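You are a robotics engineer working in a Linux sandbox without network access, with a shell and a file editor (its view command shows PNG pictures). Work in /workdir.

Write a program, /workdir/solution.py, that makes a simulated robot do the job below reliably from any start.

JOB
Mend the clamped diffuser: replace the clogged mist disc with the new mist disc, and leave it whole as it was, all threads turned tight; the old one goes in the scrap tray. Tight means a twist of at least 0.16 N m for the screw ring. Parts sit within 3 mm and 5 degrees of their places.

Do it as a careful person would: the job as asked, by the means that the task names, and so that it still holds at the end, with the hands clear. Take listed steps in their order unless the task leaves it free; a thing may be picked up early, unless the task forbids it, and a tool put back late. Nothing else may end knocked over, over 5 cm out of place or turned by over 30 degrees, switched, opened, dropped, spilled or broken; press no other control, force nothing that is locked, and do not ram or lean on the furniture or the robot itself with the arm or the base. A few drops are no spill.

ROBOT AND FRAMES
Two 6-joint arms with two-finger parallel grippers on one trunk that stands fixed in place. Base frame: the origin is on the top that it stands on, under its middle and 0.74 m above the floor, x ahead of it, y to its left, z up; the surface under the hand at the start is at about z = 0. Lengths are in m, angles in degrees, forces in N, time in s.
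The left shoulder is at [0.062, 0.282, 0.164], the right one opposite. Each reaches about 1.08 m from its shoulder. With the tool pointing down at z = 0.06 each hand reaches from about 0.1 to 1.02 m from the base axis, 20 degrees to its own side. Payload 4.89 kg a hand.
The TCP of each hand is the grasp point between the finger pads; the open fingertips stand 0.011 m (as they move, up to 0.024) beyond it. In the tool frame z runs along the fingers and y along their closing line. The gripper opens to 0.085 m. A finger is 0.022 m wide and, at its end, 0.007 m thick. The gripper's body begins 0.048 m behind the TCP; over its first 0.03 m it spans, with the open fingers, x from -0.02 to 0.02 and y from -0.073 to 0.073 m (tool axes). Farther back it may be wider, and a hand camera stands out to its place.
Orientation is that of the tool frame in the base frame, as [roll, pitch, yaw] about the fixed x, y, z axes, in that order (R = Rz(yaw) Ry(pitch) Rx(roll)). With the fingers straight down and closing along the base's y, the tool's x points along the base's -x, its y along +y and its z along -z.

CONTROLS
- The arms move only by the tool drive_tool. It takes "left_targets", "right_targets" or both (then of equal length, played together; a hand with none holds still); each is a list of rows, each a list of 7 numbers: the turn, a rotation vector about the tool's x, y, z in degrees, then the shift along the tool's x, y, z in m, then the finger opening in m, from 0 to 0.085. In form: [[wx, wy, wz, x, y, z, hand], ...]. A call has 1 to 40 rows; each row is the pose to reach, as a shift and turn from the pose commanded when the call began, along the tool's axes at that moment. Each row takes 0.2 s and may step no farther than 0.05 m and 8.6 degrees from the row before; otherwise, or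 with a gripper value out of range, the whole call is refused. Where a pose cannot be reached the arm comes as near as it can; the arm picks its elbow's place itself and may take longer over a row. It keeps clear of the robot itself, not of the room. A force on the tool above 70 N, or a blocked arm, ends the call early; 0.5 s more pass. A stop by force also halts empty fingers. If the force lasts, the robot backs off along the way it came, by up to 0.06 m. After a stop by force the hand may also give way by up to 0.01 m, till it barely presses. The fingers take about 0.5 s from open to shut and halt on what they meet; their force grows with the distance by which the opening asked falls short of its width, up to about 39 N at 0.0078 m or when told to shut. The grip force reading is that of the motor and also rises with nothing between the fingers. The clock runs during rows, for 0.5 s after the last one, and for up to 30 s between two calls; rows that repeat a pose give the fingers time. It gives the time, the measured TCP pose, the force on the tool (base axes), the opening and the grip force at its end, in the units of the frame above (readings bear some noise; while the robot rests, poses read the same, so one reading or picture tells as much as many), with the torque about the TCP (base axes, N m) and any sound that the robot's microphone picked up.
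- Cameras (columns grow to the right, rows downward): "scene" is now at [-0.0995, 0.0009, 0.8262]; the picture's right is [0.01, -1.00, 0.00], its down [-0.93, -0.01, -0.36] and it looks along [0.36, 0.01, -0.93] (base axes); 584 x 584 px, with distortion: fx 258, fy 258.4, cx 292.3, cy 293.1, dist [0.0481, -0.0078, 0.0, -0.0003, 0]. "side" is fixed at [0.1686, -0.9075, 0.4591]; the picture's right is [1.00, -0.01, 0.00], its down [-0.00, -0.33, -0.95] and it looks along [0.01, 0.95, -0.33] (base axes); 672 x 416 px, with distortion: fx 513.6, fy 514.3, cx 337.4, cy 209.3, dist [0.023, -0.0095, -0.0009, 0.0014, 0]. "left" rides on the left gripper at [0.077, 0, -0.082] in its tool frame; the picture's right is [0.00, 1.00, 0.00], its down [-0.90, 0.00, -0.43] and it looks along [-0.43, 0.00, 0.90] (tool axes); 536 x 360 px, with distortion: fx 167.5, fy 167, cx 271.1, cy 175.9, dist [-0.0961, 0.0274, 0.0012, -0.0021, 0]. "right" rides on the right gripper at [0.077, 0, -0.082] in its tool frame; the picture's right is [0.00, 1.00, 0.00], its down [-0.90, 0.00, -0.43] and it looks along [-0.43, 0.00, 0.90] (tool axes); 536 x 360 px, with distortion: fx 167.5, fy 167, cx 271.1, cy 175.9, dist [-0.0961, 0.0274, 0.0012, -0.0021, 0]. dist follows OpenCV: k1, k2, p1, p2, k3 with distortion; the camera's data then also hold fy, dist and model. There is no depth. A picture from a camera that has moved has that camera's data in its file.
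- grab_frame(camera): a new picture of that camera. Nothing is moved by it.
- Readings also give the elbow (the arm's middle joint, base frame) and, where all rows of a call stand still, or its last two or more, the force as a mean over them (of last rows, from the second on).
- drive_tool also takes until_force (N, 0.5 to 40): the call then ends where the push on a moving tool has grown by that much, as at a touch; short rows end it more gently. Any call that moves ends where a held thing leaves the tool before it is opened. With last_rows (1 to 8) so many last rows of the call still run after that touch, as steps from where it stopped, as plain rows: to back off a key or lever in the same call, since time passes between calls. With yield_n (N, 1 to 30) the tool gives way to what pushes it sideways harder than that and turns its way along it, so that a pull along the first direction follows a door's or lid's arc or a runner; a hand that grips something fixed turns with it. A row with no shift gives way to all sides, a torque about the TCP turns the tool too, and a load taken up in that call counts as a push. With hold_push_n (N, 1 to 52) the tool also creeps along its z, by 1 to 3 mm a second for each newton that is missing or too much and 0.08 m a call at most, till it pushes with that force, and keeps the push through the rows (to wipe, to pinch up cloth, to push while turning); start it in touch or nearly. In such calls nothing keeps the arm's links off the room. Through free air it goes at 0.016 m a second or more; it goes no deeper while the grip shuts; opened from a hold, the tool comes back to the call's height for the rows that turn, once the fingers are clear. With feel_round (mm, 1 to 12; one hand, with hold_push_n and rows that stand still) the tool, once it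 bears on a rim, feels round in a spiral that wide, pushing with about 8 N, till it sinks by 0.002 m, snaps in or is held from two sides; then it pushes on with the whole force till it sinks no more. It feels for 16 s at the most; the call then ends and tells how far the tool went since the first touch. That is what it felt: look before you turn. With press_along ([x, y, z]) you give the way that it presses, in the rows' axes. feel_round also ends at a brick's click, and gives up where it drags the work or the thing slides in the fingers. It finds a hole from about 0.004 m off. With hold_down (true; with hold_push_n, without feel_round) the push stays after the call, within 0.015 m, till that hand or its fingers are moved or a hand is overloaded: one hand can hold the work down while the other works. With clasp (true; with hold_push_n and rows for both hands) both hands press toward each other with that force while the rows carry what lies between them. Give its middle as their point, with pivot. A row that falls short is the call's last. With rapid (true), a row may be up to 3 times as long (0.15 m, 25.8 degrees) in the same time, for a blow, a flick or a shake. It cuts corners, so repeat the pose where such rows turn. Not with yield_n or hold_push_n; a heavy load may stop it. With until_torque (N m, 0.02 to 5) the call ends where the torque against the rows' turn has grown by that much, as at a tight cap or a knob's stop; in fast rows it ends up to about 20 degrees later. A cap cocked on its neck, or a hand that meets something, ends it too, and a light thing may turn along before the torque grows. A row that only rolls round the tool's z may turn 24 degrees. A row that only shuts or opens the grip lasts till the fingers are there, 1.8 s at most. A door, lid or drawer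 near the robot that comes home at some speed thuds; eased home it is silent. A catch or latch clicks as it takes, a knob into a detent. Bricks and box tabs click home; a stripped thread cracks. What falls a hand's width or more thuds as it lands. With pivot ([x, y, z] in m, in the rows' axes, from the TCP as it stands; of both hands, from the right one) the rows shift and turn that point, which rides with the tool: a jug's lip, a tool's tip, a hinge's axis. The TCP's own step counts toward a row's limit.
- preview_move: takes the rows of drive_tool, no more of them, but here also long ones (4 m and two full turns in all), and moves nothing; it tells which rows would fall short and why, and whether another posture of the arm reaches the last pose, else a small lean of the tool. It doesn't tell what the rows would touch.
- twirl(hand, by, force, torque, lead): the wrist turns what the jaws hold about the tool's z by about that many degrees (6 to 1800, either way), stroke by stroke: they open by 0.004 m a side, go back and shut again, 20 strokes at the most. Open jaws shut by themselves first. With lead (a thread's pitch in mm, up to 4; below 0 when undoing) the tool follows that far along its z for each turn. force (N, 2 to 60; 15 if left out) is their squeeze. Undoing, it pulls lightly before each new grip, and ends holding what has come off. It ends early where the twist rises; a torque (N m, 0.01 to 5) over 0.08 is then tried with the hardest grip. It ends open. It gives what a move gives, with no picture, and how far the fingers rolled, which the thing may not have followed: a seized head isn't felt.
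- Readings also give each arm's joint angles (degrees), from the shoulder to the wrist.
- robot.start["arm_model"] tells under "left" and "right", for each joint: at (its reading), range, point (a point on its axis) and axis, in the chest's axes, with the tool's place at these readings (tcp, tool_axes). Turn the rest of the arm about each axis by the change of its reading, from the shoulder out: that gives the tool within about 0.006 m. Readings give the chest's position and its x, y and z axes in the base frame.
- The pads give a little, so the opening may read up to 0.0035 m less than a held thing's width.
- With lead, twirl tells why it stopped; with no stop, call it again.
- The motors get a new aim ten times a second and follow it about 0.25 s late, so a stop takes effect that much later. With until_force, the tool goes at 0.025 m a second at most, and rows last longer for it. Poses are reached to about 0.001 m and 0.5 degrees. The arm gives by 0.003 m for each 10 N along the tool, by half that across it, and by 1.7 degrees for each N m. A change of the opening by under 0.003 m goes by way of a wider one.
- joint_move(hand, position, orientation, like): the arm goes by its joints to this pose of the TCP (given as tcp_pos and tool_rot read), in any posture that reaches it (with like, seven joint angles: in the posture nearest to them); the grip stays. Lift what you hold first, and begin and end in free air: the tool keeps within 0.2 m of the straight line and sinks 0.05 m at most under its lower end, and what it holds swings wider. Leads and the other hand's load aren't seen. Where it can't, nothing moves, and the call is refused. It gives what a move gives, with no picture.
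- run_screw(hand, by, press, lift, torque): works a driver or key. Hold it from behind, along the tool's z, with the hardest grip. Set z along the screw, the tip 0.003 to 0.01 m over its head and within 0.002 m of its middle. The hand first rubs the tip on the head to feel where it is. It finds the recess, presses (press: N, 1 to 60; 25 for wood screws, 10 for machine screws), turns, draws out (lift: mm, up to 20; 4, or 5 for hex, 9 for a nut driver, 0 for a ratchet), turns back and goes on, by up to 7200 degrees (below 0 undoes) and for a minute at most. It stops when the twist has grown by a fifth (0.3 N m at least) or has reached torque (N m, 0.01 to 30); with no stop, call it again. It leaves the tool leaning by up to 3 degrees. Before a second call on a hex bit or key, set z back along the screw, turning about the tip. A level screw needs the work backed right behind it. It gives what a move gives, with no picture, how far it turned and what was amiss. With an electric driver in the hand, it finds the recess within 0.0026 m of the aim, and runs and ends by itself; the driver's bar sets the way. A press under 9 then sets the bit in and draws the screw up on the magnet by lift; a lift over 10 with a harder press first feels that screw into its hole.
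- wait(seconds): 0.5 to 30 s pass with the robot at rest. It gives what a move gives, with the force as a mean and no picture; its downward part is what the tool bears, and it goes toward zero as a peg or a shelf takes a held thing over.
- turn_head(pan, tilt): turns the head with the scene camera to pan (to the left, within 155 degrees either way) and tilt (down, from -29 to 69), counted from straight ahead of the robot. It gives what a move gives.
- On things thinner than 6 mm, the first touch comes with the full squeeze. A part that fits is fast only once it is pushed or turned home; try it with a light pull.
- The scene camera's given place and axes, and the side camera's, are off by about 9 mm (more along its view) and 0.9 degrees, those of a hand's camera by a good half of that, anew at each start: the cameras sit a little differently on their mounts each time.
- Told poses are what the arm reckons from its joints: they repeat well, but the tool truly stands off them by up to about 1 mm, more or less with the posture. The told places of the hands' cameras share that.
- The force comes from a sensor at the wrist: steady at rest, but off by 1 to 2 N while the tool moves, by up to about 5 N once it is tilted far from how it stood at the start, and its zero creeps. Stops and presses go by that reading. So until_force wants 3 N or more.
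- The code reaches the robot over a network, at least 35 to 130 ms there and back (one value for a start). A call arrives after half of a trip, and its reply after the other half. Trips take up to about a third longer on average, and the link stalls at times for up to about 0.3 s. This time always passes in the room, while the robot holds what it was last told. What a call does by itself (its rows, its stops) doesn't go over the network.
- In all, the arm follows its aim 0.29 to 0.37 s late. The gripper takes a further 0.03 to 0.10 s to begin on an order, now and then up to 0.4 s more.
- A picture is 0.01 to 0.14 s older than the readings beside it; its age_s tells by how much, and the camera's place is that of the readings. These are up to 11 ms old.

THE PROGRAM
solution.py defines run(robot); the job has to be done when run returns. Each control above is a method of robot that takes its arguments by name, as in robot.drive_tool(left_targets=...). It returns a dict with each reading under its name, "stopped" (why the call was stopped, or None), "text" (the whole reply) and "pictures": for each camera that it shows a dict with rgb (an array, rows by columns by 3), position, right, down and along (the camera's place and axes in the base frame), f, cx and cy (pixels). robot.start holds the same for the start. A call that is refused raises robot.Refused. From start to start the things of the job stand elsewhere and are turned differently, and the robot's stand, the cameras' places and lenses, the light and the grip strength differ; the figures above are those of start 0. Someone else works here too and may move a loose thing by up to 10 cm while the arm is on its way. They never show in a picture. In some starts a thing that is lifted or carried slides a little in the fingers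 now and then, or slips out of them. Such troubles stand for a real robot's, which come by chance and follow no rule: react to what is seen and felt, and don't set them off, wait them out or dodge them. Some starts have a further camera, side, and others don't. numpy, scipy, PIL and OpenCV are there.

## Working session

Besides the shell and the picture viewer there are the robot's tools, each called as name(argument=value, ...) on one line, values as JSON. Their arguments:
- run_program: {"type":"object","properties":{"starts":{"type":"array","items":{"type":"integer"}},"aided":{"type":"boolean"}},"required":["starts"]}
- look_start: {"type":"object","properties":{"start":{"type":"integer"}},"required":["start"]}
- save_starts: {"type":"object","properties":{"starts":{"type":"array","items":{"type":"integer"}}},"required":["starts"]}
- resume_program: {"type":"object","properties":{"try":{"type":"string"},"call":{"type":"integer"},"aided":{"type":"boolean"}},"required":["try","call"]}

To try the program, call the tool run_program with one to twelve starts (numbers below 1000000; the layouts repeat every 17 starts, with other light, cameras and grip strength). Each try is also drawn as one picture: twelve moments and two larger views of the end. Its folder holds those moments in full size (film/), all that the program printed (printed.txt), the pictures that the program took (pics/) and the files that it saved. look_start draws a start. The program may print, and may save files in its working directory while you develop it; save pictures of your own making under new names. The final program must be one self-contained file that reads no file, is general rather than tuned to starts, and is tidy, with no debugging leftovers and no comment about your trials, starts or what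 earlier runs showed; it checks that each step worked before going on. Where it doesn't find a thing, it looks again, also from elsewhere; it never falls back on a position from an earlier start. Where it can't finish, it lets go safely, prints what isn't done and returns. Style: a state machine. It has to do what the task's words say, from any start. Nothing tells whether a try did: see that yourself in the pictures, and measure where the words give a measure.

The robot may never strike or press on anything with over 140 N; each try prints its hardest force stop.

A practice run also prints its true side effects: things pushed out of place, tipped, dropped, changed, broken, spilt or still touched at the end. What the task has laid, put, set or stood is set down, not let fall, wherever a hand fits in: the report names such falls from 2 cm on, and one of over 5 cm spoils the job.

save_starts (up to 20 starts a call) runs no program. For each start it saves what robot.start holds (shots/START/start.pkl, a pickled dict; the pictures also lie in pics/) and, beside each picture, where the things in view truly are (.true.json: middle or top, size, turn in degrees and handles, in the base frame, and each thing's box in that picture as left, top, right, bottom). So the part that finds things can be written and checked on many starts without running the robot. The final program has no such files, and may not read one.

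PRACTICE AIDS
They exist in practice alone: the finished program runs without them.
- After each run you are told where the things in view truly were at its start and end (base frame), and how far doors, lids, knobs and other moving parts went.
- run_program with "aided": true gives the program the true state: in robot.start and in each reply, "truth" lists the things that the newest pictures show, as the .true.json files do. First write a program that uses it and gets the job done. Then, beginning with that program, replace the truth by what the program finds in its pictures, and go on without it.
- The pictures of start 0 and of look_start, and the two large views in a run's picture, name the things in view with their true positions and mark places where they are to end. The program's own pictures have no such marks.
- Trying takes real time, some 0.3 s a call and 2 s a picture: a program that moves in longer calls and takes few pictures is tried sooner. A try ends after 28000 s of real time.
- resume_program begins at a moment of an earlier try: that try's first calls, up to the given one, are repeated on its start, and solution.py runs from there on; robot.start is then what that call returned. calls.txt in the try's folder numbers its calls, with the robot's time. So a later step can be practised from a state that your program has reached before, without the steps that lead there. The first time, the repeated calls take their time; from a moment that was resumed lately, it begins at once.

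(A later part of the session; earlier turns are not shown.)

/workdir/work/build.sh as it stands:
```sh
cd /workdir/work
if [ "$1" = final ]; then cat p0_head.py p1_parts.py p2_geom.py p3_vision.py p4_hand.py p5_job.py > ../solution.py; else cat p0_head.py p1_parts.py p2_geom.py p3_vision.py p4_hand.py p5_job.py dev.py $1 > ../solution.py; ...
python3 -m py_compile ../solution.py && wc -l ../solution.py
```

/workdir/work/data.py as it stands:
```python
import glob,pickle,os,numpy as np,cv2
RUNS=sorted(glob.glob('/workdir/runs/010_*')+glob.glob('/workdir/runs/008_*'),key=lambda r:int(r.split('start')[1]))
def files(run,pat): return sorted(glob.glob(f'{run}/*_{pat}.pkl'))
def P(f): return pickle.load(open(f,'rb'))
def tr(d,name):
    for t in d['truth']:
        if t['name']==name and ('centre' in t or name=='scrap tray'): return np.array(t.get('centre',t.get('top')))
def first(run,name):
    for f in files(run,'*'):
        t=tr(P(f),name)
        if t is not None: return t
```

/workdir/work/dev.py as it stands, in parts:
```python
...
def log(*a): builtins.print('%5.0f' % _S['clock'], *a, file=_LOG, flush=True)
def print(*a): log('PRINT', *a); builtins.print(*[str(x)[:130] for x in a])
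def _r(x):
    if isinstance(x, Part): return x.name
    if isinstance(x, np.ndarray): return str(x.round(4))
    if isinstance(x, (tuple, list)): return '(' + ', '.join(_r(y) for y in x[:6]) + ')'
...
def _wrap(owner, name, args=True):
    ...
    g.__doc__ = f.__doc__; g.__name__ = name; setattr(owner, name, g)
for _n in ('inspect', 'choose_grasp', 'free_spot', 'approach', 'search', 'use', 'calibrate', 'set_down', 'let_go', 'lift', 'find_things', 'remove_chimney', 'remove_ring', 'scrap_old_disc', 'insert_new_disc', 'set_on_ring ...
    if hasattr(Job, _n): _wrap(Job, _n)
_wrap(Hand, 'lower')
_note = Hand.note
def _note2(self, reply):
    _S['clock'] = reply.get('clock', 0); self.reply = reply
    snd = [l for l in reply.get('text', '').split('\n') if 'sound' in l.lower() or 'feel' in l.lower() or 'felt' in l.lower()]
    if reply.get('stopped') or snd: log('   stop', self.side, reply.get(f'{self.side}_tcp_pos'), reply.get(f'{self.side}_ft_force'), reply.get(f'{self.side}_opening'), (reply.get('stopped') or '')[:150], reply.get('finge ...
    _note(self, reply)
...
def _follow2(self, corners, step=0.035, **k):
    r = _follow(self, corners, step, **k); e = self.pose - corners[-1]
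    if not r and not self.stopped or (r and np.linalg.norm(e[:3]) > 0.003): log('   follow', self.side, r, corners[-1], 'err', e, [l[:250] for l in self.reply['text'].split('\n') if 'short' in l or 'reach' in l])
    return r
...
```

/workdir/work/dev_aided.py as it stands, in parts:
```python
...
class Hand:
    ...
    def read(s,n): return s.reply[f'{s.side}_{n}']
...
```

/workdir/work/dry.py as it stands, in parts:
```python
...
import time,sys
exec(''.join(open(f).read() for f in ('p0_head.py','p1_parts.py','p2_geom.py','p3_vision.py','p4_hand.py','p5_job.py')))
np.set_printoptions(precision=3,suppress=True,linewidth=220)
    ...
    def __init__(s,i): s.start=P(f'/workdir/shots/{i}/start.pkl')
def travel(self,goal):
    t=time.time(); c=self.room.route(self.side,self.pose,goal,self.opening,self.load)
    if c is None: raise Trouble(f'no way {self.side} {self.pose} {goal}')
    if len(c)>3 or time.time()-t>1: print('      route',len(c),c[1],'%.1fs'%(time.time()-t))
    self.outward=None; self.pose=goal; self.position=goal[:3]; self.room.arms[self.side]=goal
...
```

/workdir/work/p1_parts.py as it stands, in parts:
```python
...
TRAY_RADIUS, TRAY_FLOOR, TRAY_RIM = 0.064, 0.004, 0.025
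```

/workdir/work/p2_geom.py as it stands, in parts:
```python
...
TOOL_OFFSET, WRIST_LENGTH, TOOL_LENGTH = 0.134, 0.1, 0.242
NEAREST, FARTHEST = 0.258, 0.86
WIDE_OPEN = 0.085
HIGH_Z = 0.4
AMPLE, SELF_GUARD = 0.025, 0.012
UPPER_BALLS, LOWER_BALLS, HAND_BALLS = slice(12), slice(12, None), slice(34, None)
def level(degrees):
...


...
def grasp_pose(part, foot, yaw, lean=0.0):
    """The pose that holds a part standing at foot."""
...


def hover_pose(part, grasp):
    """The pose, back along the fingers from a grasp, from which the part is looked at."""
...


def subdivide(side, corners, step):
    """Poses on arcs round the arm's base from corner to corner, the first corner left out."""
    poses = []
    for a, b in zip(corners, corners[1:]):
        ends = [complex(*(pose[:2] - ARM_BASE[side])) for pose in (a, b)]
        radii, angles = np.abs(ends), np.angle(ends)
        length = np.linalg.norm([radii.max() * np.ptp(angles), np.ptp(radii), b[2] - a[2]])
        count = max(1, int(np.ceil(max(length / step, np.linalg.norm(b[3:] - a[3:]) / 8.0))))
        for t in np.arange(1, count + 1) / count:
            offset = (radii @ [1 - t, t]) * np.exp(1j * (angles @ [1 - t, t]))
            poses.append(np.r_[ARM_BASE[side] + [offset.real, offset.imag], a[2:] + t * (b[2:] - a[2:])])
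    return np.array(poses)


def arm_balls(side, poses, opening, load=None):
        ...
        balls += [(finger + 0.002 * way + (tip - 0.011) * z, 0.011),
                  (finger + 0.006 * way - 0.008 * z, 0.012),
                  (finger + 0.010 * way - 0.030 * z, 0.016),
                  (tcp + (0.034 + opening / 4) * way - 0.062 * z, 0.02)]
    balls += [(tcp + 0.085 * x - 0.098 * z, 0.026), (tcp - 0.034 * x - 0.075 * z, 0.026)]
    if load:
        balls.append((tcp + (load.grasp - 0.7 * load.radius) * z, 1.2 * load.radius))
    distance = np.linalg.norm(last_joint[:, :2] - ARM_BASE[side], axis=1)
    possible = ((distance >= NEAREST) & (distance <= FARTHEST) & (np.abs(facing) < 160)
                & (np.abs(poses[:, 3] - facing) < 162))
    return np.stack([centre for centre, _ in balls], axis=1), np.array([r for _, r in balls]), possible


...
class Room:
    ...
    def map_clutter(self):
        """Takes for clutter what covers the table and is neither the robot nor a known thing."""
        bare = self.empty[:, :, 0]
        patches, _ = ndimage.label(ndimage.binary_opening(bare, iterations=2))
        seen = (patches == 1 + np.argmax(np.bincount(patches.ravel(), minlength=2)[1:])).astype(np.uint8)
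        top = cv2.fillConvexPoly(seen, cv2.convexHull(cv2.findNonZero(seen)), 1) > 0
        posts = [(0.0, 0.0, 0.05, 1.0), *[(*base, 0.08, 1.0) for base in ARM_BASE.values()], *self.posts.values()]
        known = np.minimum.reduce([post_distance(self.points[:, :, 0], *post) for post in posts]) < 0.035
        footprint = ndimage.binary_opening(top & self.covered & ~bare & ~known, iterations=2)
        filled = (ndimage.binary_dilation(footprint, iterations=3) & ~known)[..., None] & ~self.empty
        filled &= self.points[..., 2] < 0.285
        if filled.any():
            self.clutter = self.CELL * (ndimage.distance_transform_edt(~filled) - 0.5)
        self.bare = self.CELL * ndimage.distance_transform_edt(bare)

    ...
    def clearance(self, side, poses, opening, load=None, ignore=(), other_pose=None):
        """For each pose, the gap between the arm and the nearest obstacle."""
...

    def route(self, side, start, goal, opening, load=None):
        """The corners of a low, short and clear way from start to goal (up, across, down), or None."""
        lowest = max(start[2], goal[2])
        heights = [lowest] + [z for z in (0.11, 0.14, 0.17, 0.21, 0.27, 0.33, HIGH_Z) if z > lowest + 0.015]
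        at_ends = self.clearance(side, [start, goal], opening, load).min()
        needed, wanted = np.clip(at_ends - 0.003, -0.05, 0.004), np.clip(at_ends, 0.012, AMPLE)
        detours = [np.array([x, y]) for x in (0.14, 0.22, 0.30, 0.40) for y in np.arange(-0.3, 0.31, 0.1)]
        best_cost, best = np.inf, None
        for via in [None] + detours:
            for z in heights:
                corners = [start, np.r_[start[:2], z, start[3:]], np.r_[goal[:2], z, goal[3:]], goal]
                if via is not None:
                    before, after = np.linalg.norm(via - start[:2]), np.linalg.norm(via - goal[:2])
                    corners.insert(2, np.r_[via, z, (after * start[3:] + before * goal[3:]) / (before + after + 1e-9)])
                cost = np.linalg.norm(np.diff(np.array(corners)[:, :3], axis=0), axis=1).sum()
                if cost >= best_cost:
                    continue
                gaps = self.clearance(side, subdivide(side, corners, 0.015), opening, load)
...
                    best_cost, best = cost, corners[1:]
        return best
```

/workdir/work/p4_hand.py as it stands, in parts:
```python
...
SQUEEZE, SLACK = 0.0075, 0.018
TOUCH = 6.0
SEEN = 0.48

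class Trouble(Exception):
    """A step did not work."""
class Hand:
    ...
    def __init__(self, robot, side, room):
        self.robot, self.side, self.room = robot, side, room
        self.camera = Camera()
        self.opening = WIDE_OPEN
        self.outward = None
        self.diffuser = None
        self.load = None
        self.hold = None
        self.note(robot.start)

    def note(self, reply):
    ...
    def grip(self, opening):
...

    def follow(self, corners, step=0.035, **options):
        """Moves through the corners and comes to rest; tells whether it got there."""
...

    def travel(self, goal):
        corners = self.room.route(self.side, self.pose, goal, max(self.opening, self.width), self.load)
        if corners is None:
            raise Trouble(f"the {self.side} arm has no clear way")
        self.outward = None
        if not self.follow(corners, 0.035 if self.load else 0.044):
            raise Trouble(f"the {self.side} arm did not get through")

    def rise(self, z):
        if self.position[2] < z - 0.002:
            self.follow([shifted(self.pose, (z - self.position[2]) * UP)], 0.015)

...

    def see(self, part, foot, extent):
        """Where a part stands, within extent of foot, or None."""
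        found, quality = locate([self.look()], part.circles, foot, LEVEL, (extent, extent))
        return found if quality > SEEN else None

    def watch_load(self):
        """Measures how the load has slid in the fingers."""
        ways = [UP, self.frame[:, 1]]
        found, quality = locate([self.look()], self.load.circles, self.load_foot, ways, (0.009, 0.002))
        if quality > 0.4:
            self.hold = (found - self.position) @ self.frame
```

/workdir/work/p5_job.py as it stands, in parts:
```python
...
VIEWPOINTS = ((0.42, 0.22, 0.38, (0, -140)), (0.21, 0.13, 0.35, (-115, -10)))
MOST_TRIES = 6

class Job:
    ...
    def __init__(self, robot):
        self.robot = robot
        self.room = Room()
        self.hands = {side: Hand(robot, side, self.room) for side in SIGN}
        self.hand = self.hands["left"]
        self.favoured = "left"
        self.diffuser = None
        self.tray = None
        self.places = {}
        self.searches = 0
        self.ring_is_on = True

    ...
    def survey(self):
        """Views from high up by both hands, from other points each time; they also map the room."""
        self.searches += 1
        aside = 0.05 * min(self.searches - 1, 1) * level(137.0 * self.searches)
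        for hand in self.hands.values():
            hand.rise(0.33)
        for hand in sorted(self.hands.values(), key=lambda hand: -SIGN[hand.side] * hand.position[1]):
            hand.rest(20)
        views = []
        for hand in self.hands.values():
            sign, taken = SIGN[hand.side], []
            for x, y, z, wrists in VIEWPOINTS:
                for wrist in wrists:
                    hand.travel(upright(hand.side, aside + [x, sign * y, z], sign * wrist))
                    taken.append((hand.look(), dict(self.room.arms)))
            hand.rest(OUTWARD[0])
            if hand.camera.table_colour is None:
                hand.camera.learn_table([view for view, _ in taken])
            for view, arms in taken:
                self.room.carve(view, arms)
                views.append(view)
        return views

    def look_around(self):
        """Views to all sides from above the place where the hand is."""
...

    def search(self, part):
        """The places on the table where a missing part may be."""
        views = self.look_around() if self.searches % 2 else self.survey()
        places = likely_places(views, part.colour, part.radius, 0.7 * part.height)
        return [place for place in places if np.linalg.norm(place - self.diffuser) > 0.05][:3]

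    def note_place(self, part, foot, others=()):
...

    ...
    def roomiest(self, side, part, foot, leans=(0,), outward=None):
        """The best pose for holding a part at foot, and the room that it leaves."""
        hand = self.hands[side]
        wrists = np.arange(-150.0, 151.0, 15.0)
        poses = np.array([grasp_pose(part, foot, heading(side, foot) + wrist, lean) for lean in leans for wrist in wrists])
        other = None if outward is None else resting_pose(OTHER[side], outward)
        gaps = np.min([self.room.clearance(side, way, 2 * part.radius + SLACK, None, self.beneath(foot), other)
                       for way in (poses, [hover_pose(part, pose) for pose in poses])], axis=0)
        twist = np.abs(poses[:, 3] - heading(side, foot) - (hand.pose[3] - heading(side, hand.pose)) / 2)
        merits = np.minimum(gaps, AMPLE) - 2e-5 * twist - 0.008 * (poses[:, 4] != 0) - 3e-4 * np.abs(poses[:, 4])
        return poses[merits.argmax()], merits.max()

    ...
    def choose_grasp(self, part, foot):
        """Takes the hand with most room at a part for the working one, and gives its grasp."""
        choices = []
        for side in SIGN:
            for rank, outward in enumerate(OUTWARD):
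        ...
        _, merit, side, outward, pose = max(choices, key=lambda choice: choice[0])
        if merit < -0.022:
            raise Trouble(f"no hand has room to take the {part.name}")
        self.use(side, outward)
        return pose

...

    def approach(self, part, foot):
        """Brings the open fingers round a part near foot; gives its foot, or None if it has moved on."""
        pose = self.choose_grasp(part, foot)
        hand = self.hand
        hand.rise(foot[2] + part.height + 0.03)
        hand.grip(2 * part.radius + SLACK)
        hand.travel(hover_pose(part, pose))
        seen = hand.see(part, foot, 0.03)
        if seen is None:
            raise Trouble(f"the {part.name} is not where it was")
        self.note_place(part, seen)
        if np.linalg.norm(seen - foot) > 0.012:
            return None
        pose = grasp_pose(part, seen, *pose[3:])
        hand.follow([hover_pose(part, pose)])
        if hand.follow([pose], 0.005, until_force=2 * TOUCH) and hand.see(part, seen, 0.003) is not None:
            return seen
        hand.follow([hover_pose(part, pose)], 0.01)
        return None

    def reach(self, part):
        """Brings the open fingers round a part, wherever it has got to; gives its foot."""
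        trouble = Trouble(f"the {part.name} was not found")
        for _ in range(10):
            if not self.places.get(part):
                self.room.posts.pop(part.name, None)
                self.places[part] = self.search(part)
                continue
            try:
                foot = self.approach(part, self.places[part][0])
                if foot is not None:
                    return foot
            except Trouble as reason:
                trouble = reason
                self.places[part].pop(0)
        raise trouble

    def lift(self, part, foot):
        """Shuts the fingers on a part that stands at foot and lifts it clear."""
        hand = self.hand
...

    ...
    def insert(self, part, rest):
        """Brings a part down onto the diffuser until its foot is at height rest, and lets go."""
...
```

```bash
cd /workdir/runs; cut -c1-210 013_start3/log.txt | grep -v "truth" | head -150
```

```text
   63    locate 9 calibrate [0.0773 0.1089 0.    ] d [-14.7   7.6   0. ] q0.60
   80    calib [0.0705 0.0999 0.    ] q0.63 [-10.1   4.2  -2.7   2.2   0.2   0.3]
   80 calibrate  () -> None cpu3.8
   80 use  (left) -> None cpu3.8
   80 find_things  () -> remove_chimney cpu5.3
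   80 use  (left, 95) -> None cpu0.0
   80 choose_grasp  (chimney, [0.0705 0.0999 0.076 ]) -> [  0.0705   0.0999   0.107  -48.3897   0.    ] cpu0.1
   90    locate 14 see [0.0707 0.0995 0.076 ] d [ 0.2 -0.4  0. ] q0.83
   96    locate 15 see [0.0703 0.1    0.076 ] d [-0.4  0.5  0. ] q0.89
   96 approach  (chimney, [0.0705 0.0999 0.076 ]) -> [0.0707 0.0995 0.076 ] cpu0.5
  100 lift  (chimney, [0.0707 0.0995 0.076 ]) -> None cpu0.0
  100 free_spot  () -> ([0.2  0.18 0.  ], [  0.2      0.18     0.031  -15.9094   0.    ]) cpu1.0
  106    stop left [0.1999, 0.1795, 0.0321] [0.3, -0.5, 0.6] 0.0601 stopped in row 10 (left hand): the force on the tool changed by as much as was asked; the commanded pose now lies on the row's line, as far al
  107    stop left [0.1999, 0.1793, 0.0321] [-0.5, -0.8, 0.2] 0.0601 stopped in row 3 (left hand): the force on the tool changed by as much as was asked; the commanded pose now lies on the row's line, as far al
  107 lower left (0.0260) -> True cpu0.0
  111 let_go  ([0.2  0.18 0.  ]) -> None cpu0.0
  111 set_down  ([0.2  0.18 0.  ], [  0.2      0.18     0.031  -15.9094   0.    ]) -> None cpu0.0
  111 remove_chimney  () -> remove_ring cpu1.5
  111 use  (left, 95) -> None cpu0.0
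  111 choose_grasp  (screw ring, [0.0705 0.0999 0.079 ]) -> [  0.0705   0.0999   0.1075 -48.3897   0.    ] cpu0.1
  116    locate 16 see [0.0709 0.0994 0.079 ] d [ 0.4 -0.5  0. ] q0.85
  120    locate 17 see [0.0709 0.0996 0.079 ] d [0.  0.2 0. ] q0.94
  120 approach  (screw ring, [0.0705 0.0999 0.079 ]) -> [0.0709 0.0994 0.079 ] cpu0.5
  221    stop left [0.0701, 0.0997, 0.1204] [0.4, -0.4, -0.6] 0.0455 it has come off its thread and is still held -360.0 
  225 lift  (screw ring, [0.0701 0.0997 0.0919]) -> None cpu0.0
  225 free_spot  () -> ([-0.06  0.16  0.  ], [ -0.06     0.16     0.0285 -11.8739   0.    ]) cpu1.2
  234    stop left [-0.0606, 0.1586, 0.0277] [0.0, -0.4, 0.6] 0.0455 stopped in row 11 (left hand): the force on the tool changed by as much as was asked; the commanded pose now lies on the row's line, as far a
  235    stop left [-0.0606, 0.1588, 0.0278] [-0.2, -0.3, 0.3] 0.0455 stopped in row 3 (left hand): the force on the tool changed by as much as was asked; the commanded pose now lies on the row's line, as far a
  235 lower left (0.0260) -> True cpu0.0
  238 let_go  ([-0.06  0.16  0.  ]) -> None cpu0.0
  238 set_down  ([-0.06  0.16  0.  ], [ -0.06     0.16     0.0285 -11.8739   0.    ]) -> None cpu0.1
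  238 remove_ring  () -> scrap_old_disc cpu1.9
  238 use  (left, 95) -> None cpu0.0
  238 choose_grasp  (clogged disc, [0.0705 0.0999 0.08  ]) -> [  0.0705   0.0999   0.1135 -18.3897   0.    ] cpu0.1
  244    locate 18 see [0.07 0.1  0.08] d [-0.5  0.1  0. ] q0.73
  248    locate 19 see [0.0702 0.0999 0.08  ] d [ 0.2 -0.1  0. ] q0.71
  248 approach  (clogged disc, [0.0705 0.0999 0.08  ]) -> [0.07 0.1  0.08] cpu0.3
  251 lift  (clogged disc, [0.07 0.1  0.08]) -> None cpu0.0
  261    stop left [0.1246, -0.1773, 0.0374] [-0.1, -0.3, 1.2] 0.0237 stopped in row 11 (left hand): the force on the tool changed by as much as was asked; the commanded pose now lies on the row's line, as far 
  263    stop left [0.1246, -0.1771, 0.0374] [0.2, 0.3, 0.7] 0.0237 stopped in row 4 (left hand): the force on the tool changed by as much as was asked; the commanded pose now lies on the row's line, as far alo
  263 lower left (0.0260) -> True cpu0.0
  266 let_go  ([ 0.1247 -0.1768  0.004 ]) -> None cpu0.0
  266 set_down  ([ 0.1247 -0.1768  0.004 ], [  0.1247  -0.1768   0.0375 -40.9154   0.    ]) -> None cpu1.3
  266    locate 21 see [ 0.125 -0.177  0.004] d [ 0.3 -0.2  0. ] q0.81
  266 scrap_old_disc  () -> insert_new_disc cpu1.8
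  288    locate 22 calibrate [0.0748 0.1022 0.    ] d [4.3 2.2 0. ] q0.92
  306    calib [0.0702 0.0991 0.    ] q0.84 [ -1.1  -1.7  -2.2  -7.4 -17.5  -1.3]
  306 calibrate  () -> None cpu4.3
  306 use  (right, 95) -> None cpu4.6
  306 choose_grasp  (new disc, [0.0715 0.2964 0.    ]) -> [  0.067    0.2875   0.0314  63.3008 -24.    ] cpu4.9
  316    locate 27 see [0.061  0.3086 0.    ] d [-10.5  12.2   0. ] q0.15
  316 approach (new disc, [0.0715 0.2964 0.    ]) TROUBLE the new disc is not where it was
  338 search  (new disc) -> ([0.0217 0.2582 0.    ]) cpu1.2
  338 use  (right, 95) -> None cpu0.0
  338 choose_grasp  (new disc, [0.0217 0.2582 0.    ]) -> [  0.0217   0.2582   0.0335 126.8521   0.    ] cpu0.3
  344    locate 31 see [0.0215 0.2592 0.    ] d [-0.2  1.   0. ] q0.99
  348    locate 32 see [0.0215 0.2593 0.    ] d [-0.1  0.1  0. ] q0.96
  348 approach  (new disc, [0.0217 0.2582 0.    ]) -> [0.0215 0.2592 0.    ] cpu0.6
  352 lift  (new disc, [0.0215 0.2592 0.    ]) -> None cpu0.0
  354    locate 33 watch_load [0.0715 0.0991 0.1024] d [ 0.4 -0.   0.3] q0.82
  360    stop right [0.0699, 0.0997, 0.1145] [0.2, -0.5, 1.3] 0.0237 stopped in row 9 (right hand): the force on the tool changed by as much as was asked; the commanded pose now lies on the row's line, as far a
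  361    stop right [0.0698, 0.0998, 0.1145] [0.2, -0.4, 0.7] 0.0237 stopped in row 4 (right hand): the force on the tool changed by as much as was asked; the commanded pose now lies on the row's line, as far a
  361 lower right (0.0190) -> True cpu0.0
  361    locate 34 watch_load [0.0702 0.0993 0.0801] d [-0.1  0.  -0.2] q0.70
  364 let_go  ([0.0702 0.0993 0.0801]) -> None cpu0.0
  370    locate 36 inspect [0.0702 0.0989 0.0802] d [-0.  -0.2 -3.8] q0.78
  370 inspect  (new disc) -> [-0.     -0.0002  0.0002] cpu0.3
  370 insert_new_disc  () -> set_on_ring cpu7.5
  381 use  (left, 95) -> None cpu0.0
  381 choose_grasp  (screw ring, [-0.06  0.16  0.  ]) -> [ -0.06     0.16     0.0285 -86.8739   0.    ] cpu0.2
  394    locate 37 see [-0.0604  0.1588  0.    ] d [-0.4 -1.2  0. ] q0.95
  398    locate 38 see [-0.0605  0.1588  0.    ] d [-0.1 -0.1  0. ] q0.88
  398 approach  (screw ring, [-0.06  0.16  0.  ]) -> [-0.0604  0.1588  0.    ] cpu0.5
  402 lift  (screw ring, [-0.0604  0.1588  0.    ]) -> None cpu0.0
  405    locate 39 watch_load [0.0706 0.0988 0.1131] d [ 0.4  0.2 -0.2] q0.80
  411    stop left [0.07, 0.1001, 0.1151] [0.1, -0.7, 0.7] 0.0455 stopped in row 11 (left hand): the force on the tool changed by as much as was asked; the commanded pose now lies on the row's line, as far alon
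  412    stop left [0.07, 0.1001, 0.1151] [0.1, -0.5, 1.1] 0.0455 stopped in row 3 (left hand): the force on the tool changed by as much as was asked; the commanded pose now lies on the row's line, as far along
  412 lower left (0.0252) -> True cpu0.0
  412    locate 40 watch_load [0.0704 0.0998 0.0855] d [-0.2 -0.1 -0.4] q0.81
  415 let_go  ([0.0704 0.0998 0.0855]) -> None cpu0.0
  422    locate 42 inspect [0.0706 0.0996 0.085 ] d [ 0.1 -0.3  2. ] q0.81
  422 inspect  (screw ring) -> [ 0.0001 -0.0003  0.006 ] cpu0.3
  422 set_on_ring  () -> tighten_ring cpu1.0
  422 use  (left, 95) -> None cpu0.0
  422 choose_grasp  (screw ring, [0.0706 0.0996 0.085 ]) -> [  0.0706   0.0996   0.1135 -48.3968   0.    ] cpu0.1
  424    locate 43 see [0.0708 0.0996 0.085 ] d [ 0.2 -0.   0. ] q0.85
  429    locate 44 see [0.0706 0.0996 0.085 ] d [-0.2 -0.   0. ] q0.83
  429 approach  (screw ring, [0.0706 0.0996 0.085 ]) -> [0.0708 0.0996 0.085 ] cpu0.3
  520    stop left [0.07, 0.1, 0.1086] [0.3, -0.7, 0.0] 0.0681 the twist at the wrist rose to the torque asked for 19.0 
  533    stop left [0.0702, 0.0999, 0.1088] [0.4, -1.1, -0.1] 0.0689 the twist at the wrist rose to the torque asked for 8.0 
  541    locate 46 inspect [0.0707 0.0996 0.079 ] d [ 0.2 -0.3 -4. ] q0.70
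  541 inspect  (screw ring) -> [ 0.0002 -0.0003 -0.    ] cpu0.4
  541 tighten_ring  () -> replace_chimney cpu0.8
  541 use  (left, 95) -> None cpu0.0
  541 choose_grasp  (chimney, [0.2  0.18 0.  ]) -> [  0.2      0.18     0.031  -15.9094   0.    ] cpu0.3
  545    locate 47 see [0.1999 0.1793 0.    ] d [-0.1 -0.7  0. ] q0.94
  551    locate 48 see [0.1991 0.1795 0.    ] d [-0.7  0.1  0. ] q0.89
  551 approach  (chimney, [0.2  0.18 0.  ]) -> [0.1999 0.1793 0.    ] cpu0.7
  555 lift  (chimney, [0.1999 0.1793 0.    ]) -> None cpu0.0
  558    locate 49 watch_load [0.0713 0.1006 0.1179] d [0.3 0.3 0. ] q0.85
  565    stop left [0.0703, 0.0991, 0.1073] [0.7, -0.9, 0.5] 0.0601 stopped in row 17 (left hand): the force on the tool changed by as much as was asked; the commanded pose now lies on the row's line, as far al
  566    stop left [0.0703, 0.099, 0.1073] [0.4, -0.7, 0.6] 0.0601 stopped in row 3 (left hand): the force on the tool changed by as much as was asked; the commanded pose now lies on the row's line, as far alon
  566 lower left (0.0370) -> True cpu0.0
  566    locate 50 watch_load [0.0701 0.0998 0.0759] d [-0.1 -0.1 -0.1] q0.86
  570 let_go  ([0.0701 0.0998 0.0759]) -> None cpu0.0
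  577    locate 52 inspect [0.0699 0.1    0.0766] d [-0.6  0.1 -3.4] q0.82
  577 inspect  (chimney) -> [-0.0006  0.0001  0.0006] cpu0.5
  577 replace_chimney  () -> None cpu1.7
  583    follow left True [ 0.5287  0.448   0.4    20.      0.    ] err [-0.0025  0.0023  0.0015  0.1997 -0.1   ] []
  583 PRINT The diffuser is mended.
```

```bash
cd /workdir/runs; grep -m6 -B6 "TROUBLE" 013_start0/log.txt | cut -c1-200 | head -24; echo; grep -m2 -B9 "TROUBLE" 013_start4/log.txt | cut -c1-330; echo;  grep -m3 -B5 "TROUBLE" 013_start5/log.txt | cut -c1-200
```

```text
  303 approach  (clogged disc, [0.1203 0.0499 0.08  ]) -> None cpu0.4
  303 use  (left, 95) -> None cpu0.0
  303 choose_grasp  (clogged disc, [0.1201 0.0499 0.08  ]) -> [  0.1201   0.0499   0.1135 -14.8394   0.    ] cpu0.1
  305    locate 36 see [0.1204 0.0499 0.08  ] d [0.3 0.  0. ] q0.75
  309    locate 37 see [0.1227 0.0499 0.08  ] d [ 2.3 -0.   0. ] q0.39
  311 approach  (clogged disc, [0.1201 0.0499 0.08  ]) -> None cpu0.4
  311 scrap_old_disc () TROUBLE the clogged disc was not found
--
  382 approach  (clogged disc, [0.1203 0.0499 0.08  ]) -> None cpu0.3
  382 use  (left, 95) -> None cpu0.0
  382 choose_grasp  (clogged disc, [0.1204 0.0501 0.08  ]) -> [  0.1204   0.0501   0.1135 -14.7776   0.    ] cpu0.1
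  384    locate 56 see [0.1204 0.0499 0.08  ] d [ 0.  -0.3  0. ] q0.75
  388    locate 57 see [0.1229 0.0505 0.08  ] d [2.5 0.6 0. ] q0.40
  390 approach  (clogged disc, [0.1204 0.0501 0.08  ]) -> None cpu0.3
  390 scrap_old_disc () TROUBLE the clogged disc was not found
--
  462 approach  (clogged disc, [0.1201 0.0501 0.08  ]) -> None cpu0.3
  462 use  (left, 95) -> None cpu0.0
  462 choose_grasp  (clogged disc, [0.1202 0.0497 0.08  ]) -> [  0.1202   0.0497   0.1135 -14.8421   0.    ] cpu0.1
  463    locate 76 see [0.1204 0.05   0.08  ] d [0.3 0.3 0. ] q0.73
  468    locate 77 see [0.1228 0.0491 0.08  ] d [ 2.3 -0.9  0. ] q0.38
  469 approach  (clogged disc, [0.1202 0.0497 0.08  ]) -> None cpu0.3
  469 scrap_old_disc () TROUBLE the clogged disc was not found
--

  323 let_go  ([0.0275 0.1325 0.004 ]) -> None cpu0.0
  323 set_down  ([0.0275 0.1325 0.004 ], [  0.0275   0.1325   0.0375 -68.851    0.    ]) -> None cpu1.6
  323       truth 28 clogged mist disc ([0.028, 0.132, 0.013], 0)
  323    locate 28 see [0.0274 0.1318 0.004 ] d [-0.1 -0.7  0. ] q0.90
  323 scrap_old_disc  () -> insert_new_disc cpu6.2
  331    follow left True [ 0.5287  0.448   0.4    20.      0.    ] err [ 0.0017 -0.0017 -0.0027 -0.3     0.    ] []
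  334 use  (left, 145) -> None cpu0.0
  334 choose_grasp  (new disc, [ 0.2612 -0.3814  0.    ]) -> [  0.2612  -0.3814   0.0335 -66.5747   0.    ] cpu0.4
  340    follow left False [  0.2612  -0.3814   0.063  -66.5747   0.    ] err [ 0.133   0.1016  0.3368 12.6747 -0.2   ] ['left hand out of reach, approached as far as the arm can: row 26 (row 26: joint 3 at its end (1 is at the shoulder); short by 0.041 m and 3.0 degrees)']
  340 approach (new disc, [ 0.2612 -0.3814  0.    ]) TROUBLE the left arm did not get through
  358 search  (new disc) -> ([ 0.2638 -0.3868  0.    ]) cpu0.1
  358 use  (left, 145) -> None cpu0.0
  358 choose_grasp  (new disc, [ 0.2638 -0.3868  0.    ]) -> [  0.2638  -0.3868   0.0335 -21.5547   0.    ] cpu0.3
  362    follow left False [  0.2638  -0.3868   0.063  -21.5547   0.    ] err [ 0.1302  0.1076  0.3361 81.9548  0.1   ] ['left hand out of reach, approached as far as the arm can: row 2 (row 2: joint 3 at its end (1 is at the shoulder); short by 0.015 m and 7.0 degrees)']
  362 approach (new disc, [ 0.2638 -0.3868  0.    ]) TROUBLE the left arm did not get through

  233    stop left [-0.06, 0.0795, 0.0296] [-0.3, -0.2, 0.3] 0.0456 stopped in row 3 (left hand): the force on the tool changed by as much as was asked; the commanded pose now lies on the row's line, 
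  233 lower left (0.0260) -> True cpu0.0
  236 let_go  ([-0.06  0.08  0.  ]) -> None cpu0.0
  236 set_down  ([-0.06  0.08  0.  ], [ -0.06     0.08     0.0285 -57.6227   0.    ]) -> None cpu1.4
  236 remove_ring  () -> scrap_old_disc cpu3.3
  236 use (right, 95) TROUBLE the left arm has no clear way
  236 choose_grasp (clogged disc, [0.07   0.1503 0.08  ]) TROUBLE the left arm has no clear way
  236 approach (clogged disc, [0.07   0.1503 0.08  ]) TROUBLE the left arm has no clear way
```

```bash
cd /workdir/work; cat > rmap.py <<'E'
from data import *; import sys,re
ims=[]
for run in sys.argv[1:]:
    r=P(f'/workdir/runs/{run}/room.pk'); c=r['clutter'].astype(float); f=c<0
    H=(f*np.arange(c.shape[2])*0.01).max(2); im=np.zeros(H.shape+(3,),np.uint8); im[r['bare']>0]=(60,130,60); m=f.any(2)
    im[m]=cv2.applyColorMap((H/0.3*255).astype(np.uint8),cv2.COLORMAP_JET)[m]; S=3.5
    im=cv2.resize(im,None,fx=S,fy=S,interpolation=cv2.INTER_NEAREST)
    px=lambda p:tuple(((np.array(p[:2])-[-0.5,-0.8])[::-1]/0.01*S+S/2).astype(int).tolist())
    for x,y,rad,t in r['posts'].values(): cv2.circle(im,px((x,y)),int(rad*100*S),(255,255,255),1)
    tt={t['name']:t for f in files('/workdir/runs/'+run,'survey')[:8] for t in P(f)['truth']}
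    if 'leaflet' in tt:
        a=np.radians(tt['leaflet']['yaw']); c=np.array(tt['leaflet']['centre'][:2]); u=np.array([np.cos(a),np.sin(a)]); v=np.array([-u[1],u[0]])
        cv2.polylines(im,[np.array([px(c+i*0.21*u+j*0.097*v) for i,j in((1,1),(1,-1),(-1,-1),(-1,1))])],True,(255,255,255),1)
    cv2.putText(im,run,(3,15),0,0.5,(255,255,255)); ims.append(im)
if len(ims)%2: ims.append(ims[0]*0)
cv2.imwrite('v.png',np.vstack([np.hstack(ims[i:i+2]) for i in range(0,len(ims),2)]))
E
python3 rmap.py 013_start0 013_start3 013_start4 013_start5
```

```text
(no output)
```

View /workdir/work/v.png

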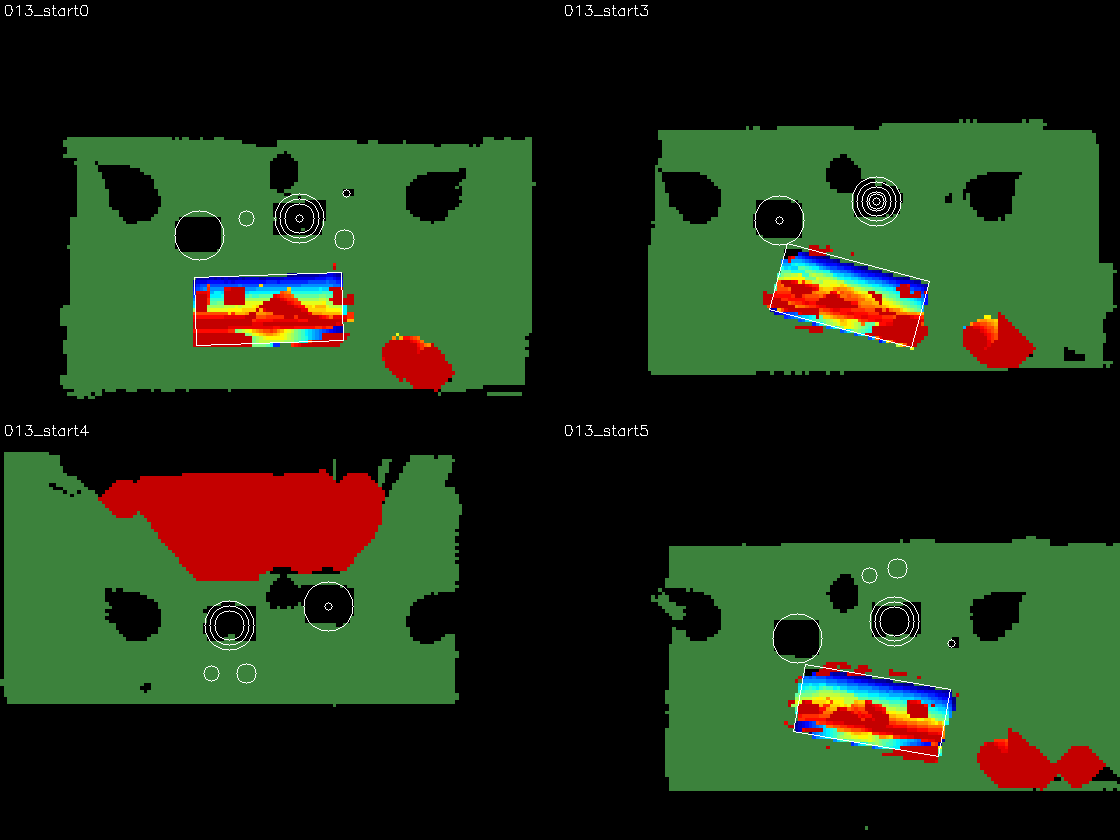

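```bash
cd /workdir/work; python3 - <<'E'
s=open('p2_geom.py').read()
s=s.replace('''        filled = (ndimage.binary_dilation(footprint, iterations=3) & ~known)[..., None] & ~self.empty
        filled &= self.points[..., 2] < 0.285
''','''        heights = np.minimum(np.cumprod(~self.empty, axis=2).sum(2) * self.CELL, TALLEST) * footprint
        heights = ndimage.maximum_filter(heights, size=7) * ~known
        filled = (self.points[..., 2] < heights[..., None] - 1e-6) & ~self.empty
''')
s=s.replace("HIGH_Z = 0.4\n","TALLEST, HIGH_Z = 0.29, 0.4\n")
s=s.replace("NEAREST, FARTHEST = 0.258, 0.86","NEAREST, LONGEST_SPAN = 0.258, 0.79")
s=s.replace("(distance <= FARTHEST)","(span <= LONGEST_SPAN)")
a=s.index("    def route(")
s=s[:a]+'''    def route(self, side, start, goal, opening, load=None):
        """The corners of a low, short and clear way from start to goal (up, across, down), or None."""
        ends = sorted([start[2], goal[2]])
        heights = [ends[1], *[z for z in (0.11, 0.14, 0.17, 0.21, 0.27, 0.33, HIGH_Z) if z > ends[0]], ends[0]]
        at_ends = self.clearance(side, [start, goal], opening, load).min()
        needed, wanted = np.clip(at_ends - 0.003, -0.05, 0.004), np.clip(at_ends, 0.012, AMPLE)
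        detours = [np.array([x, y]) for x in (0.14, 0.22, 0.30, 0.40) for y in np.arange(-0.3, 0.31, 0.1)]
        best_cost, best = np.inf, None
        for via in [None] + detours:
            for z in heights:
                corners = [start, *[np.r_[end[:2], max(z, end[2]), end[3:]] for end in (start, goal)], goal]
                if via is not None:
                    before, after = np.linalg.norm(via - start[:2]), np.linalg.norm(via - goal[:2])
                    corners.insert(2, np.r_[via, z, (after * start[3:] + before * goal[3:]) / (before + after + 1e-9)])
                legs = np.diff(np.array(corners)[:, :3], axis=0)
                cost = np.linalg.norm(legs[:, :2], axis=1).sum() + np.abs(legs[:, 2]).sum() + 0.02 * (via is not None)
                if cost >= best_cost - 0.002:
                    continue
                gaps = self.clearance(side, subdivide(side, corners, 0.015), opening, load)
                cost += 0.5 * (np.maximum(1 - gaps / wanted, 0) ** 2).sum()
                if cost < best_cost and gaps.min() > needed:
                    best_cost, best = cost, corners[1:]
        return best
'''
s=s.replace('''        count = max(1, int(np.ceil(max(length / step, np.linalg.norm(b[3:] - a[3:]) / 8.0))))
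        for t in np.arange(1, count + 1) / count:''','''        count = int(np.ceil(max(length / step, np.linalg.norm(b[3:] - a[3:]) / 8.0) - 1e-6))
        for t in np.linspace(0, 1, count + 1)[1:]:''').replace("    return np.array(poses)\n","    return np.array(poses or corners[-1:])\n")
open('p2_geom.py','w').write(s)

s=open('p4_hand.py').read()
a=s.index("    def travel("); b=s.index("    def rise(")
s=s[:a]+'''    def travel(self, goal):
        corners = self.room.route(self.side, self.pose, goal, max(self.opening, self.width), self.load)
        self.outward = None
        if corners is None or not self.follow(corners, 0.035 if self.load else 0.044):
            self.unreached.append(goal)
            raise Trouble(f"the {self.side} arm found no way through")

'''+s[b:]
s=s.replace("        self.hold = None\n","        self.hold = None\n        self.unreached = []\n")
s=s.replace('''    def see(self, part, foot, extent):''','''    def see(self, part, foot, extent, least=SEEN):''').replace("return found if quality > SEEN else None","return found if quality > least else None")
s=s.replace("SEEN = 0.48","SEEN, GLIMPSED = 0.48, 0.33").replace("if quality > 0.4:","if quality > GLIMPSED:")
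open('p4_hand.py','w').write(s)

s=open('p5_job.py').read()
s=s.replace('''        return poses[merits.argmax()], merits.max()''','''        for failed in hand.unreached:
            if np.linalg.norm(failed[:2] - foot[:2]) < 0.04:
                merits -= 0.006 + 0.02 * (np.abs(poses[:, 3:] - failed[3:]) < [35, 6]).all(1)
        return poses[merits.argmax()], merits.max()''')
s=s.replace('''        self.searches += 1
        aside = 0.05 * min(self.searches - 1, 1) * level(137.0 * self.searches)
''','''        aside = 0.05 * min(self.surveys, 1) * level(137.0 * self.surveys)
        self.surveys += 1
''').replace("        self.searches += 1\n","").replace("self.searches = 0","self.surveys = 0")
s=s.replace('''    def search(self, part):
        """The places on the table where a missing part may be."""
        views = self.look_around() if self.searches % 2 else self.survey()
''','''    def search(self, part, widely):
        """The places on the table where a missing part may be."""
        views = self.survey() if widely else self.look_around()
''')
a=s.index("    def approach("); b=s.index("    def lift(")
s=s[:a]+'''    def approach(self, part, foot):
        """Brings the open fingers round a part near foot; gives its foot, or None if it is not there."""
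        pose = self.choose_grasp(part, foot)
        hand = self.hand
        hand.rise(foot[2] + part.height + 0.03)
        hand.grip(2 * part.radius + SLACK)
        hand.travel(hover_pose(part, pose))
        seen = hand.see(part, foot, 0.03)
        if seen is None:
            self.places[part].pop(0)
            return None
        self.note_place(part, seen)
        if np.linalg.norm(seen - foot) > 0.012:
            return None
        pose = grasp_pose(part, seen, *pose[3:])
        hand.follow([hover_pose(part, pose)])
        if not hand.follow([pose], 0.005, until_force=2 * TOUCH):
            hand.unreached.append(pose)
        elif foot[2] > TRAY_RIM or hand.see(part, seen, 0.003, GLIMPSED) is not None:
            return seen
        hand.follow([hover_pose(part, pose)], 0.01)
        return None

    def reach(self, part):
        """Brings the open fingers round a part, wherever it has got to; gives its foot."""
        searches = 0
        for _ in range(8):
            if not self.places.get(part):
                self.room.posts.pop(part.name, None)
                self.places[part] = self.search(part, widely=searches > 0)
                searches += 1
            elif (foot := self.approach(part, self.places[part][0])) is not None:
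                return foot
        raise Trouble(f"the {part.name} was not found")

'''+s[b:]
s=s.replace('''        if merit < -0.022:
            raise''','''        if merit < -0.03:
            self.places[part].pop(0)
            raise''')
s=s.replace("MOST_TRIES = 6","MOST_TRIES = 7")
open('p5_job.py','w').write(s)
s=open('dev.py').read()
s=s.replace("for _n in ('inspect', 'choose_grasp', 'free_spot', 'approach', 'search', 'use', 'calibrate', 'set_down', 'let_go', 'lift',","for _n in ('inspect', 'choose_grasp', 'free_spot', 'search',")
s=s.replace("_wrap(Hand, 'lower')\n","")
s=s.replace("(reply.get('stopped') or '')[:150]","(reply.get('stopped') or '').replace('the force on the tool changed by as much as was asked','touch').split('; the comm')[0][:150]").replace("np.linalg.norm(e[:3]) > 0.003","np.linalg.norm(e[:3]) > 0.005")
s=s.replace("def print(*a): log('PRINT', *a); builtins.print(*[str(x)[:130] for x in a])","def print(*a):\n    log('PRINT', *a)\n    if a != _S.get('last'): builtins.print(*[str(x)[:130] for x in a])\n    _S['last'] = a")
open('dev.py','w').write(s)
E
python3 dry.py | grep  "TROUBLE"; sh build.sh
```

```text
1139 ../solution.py
```

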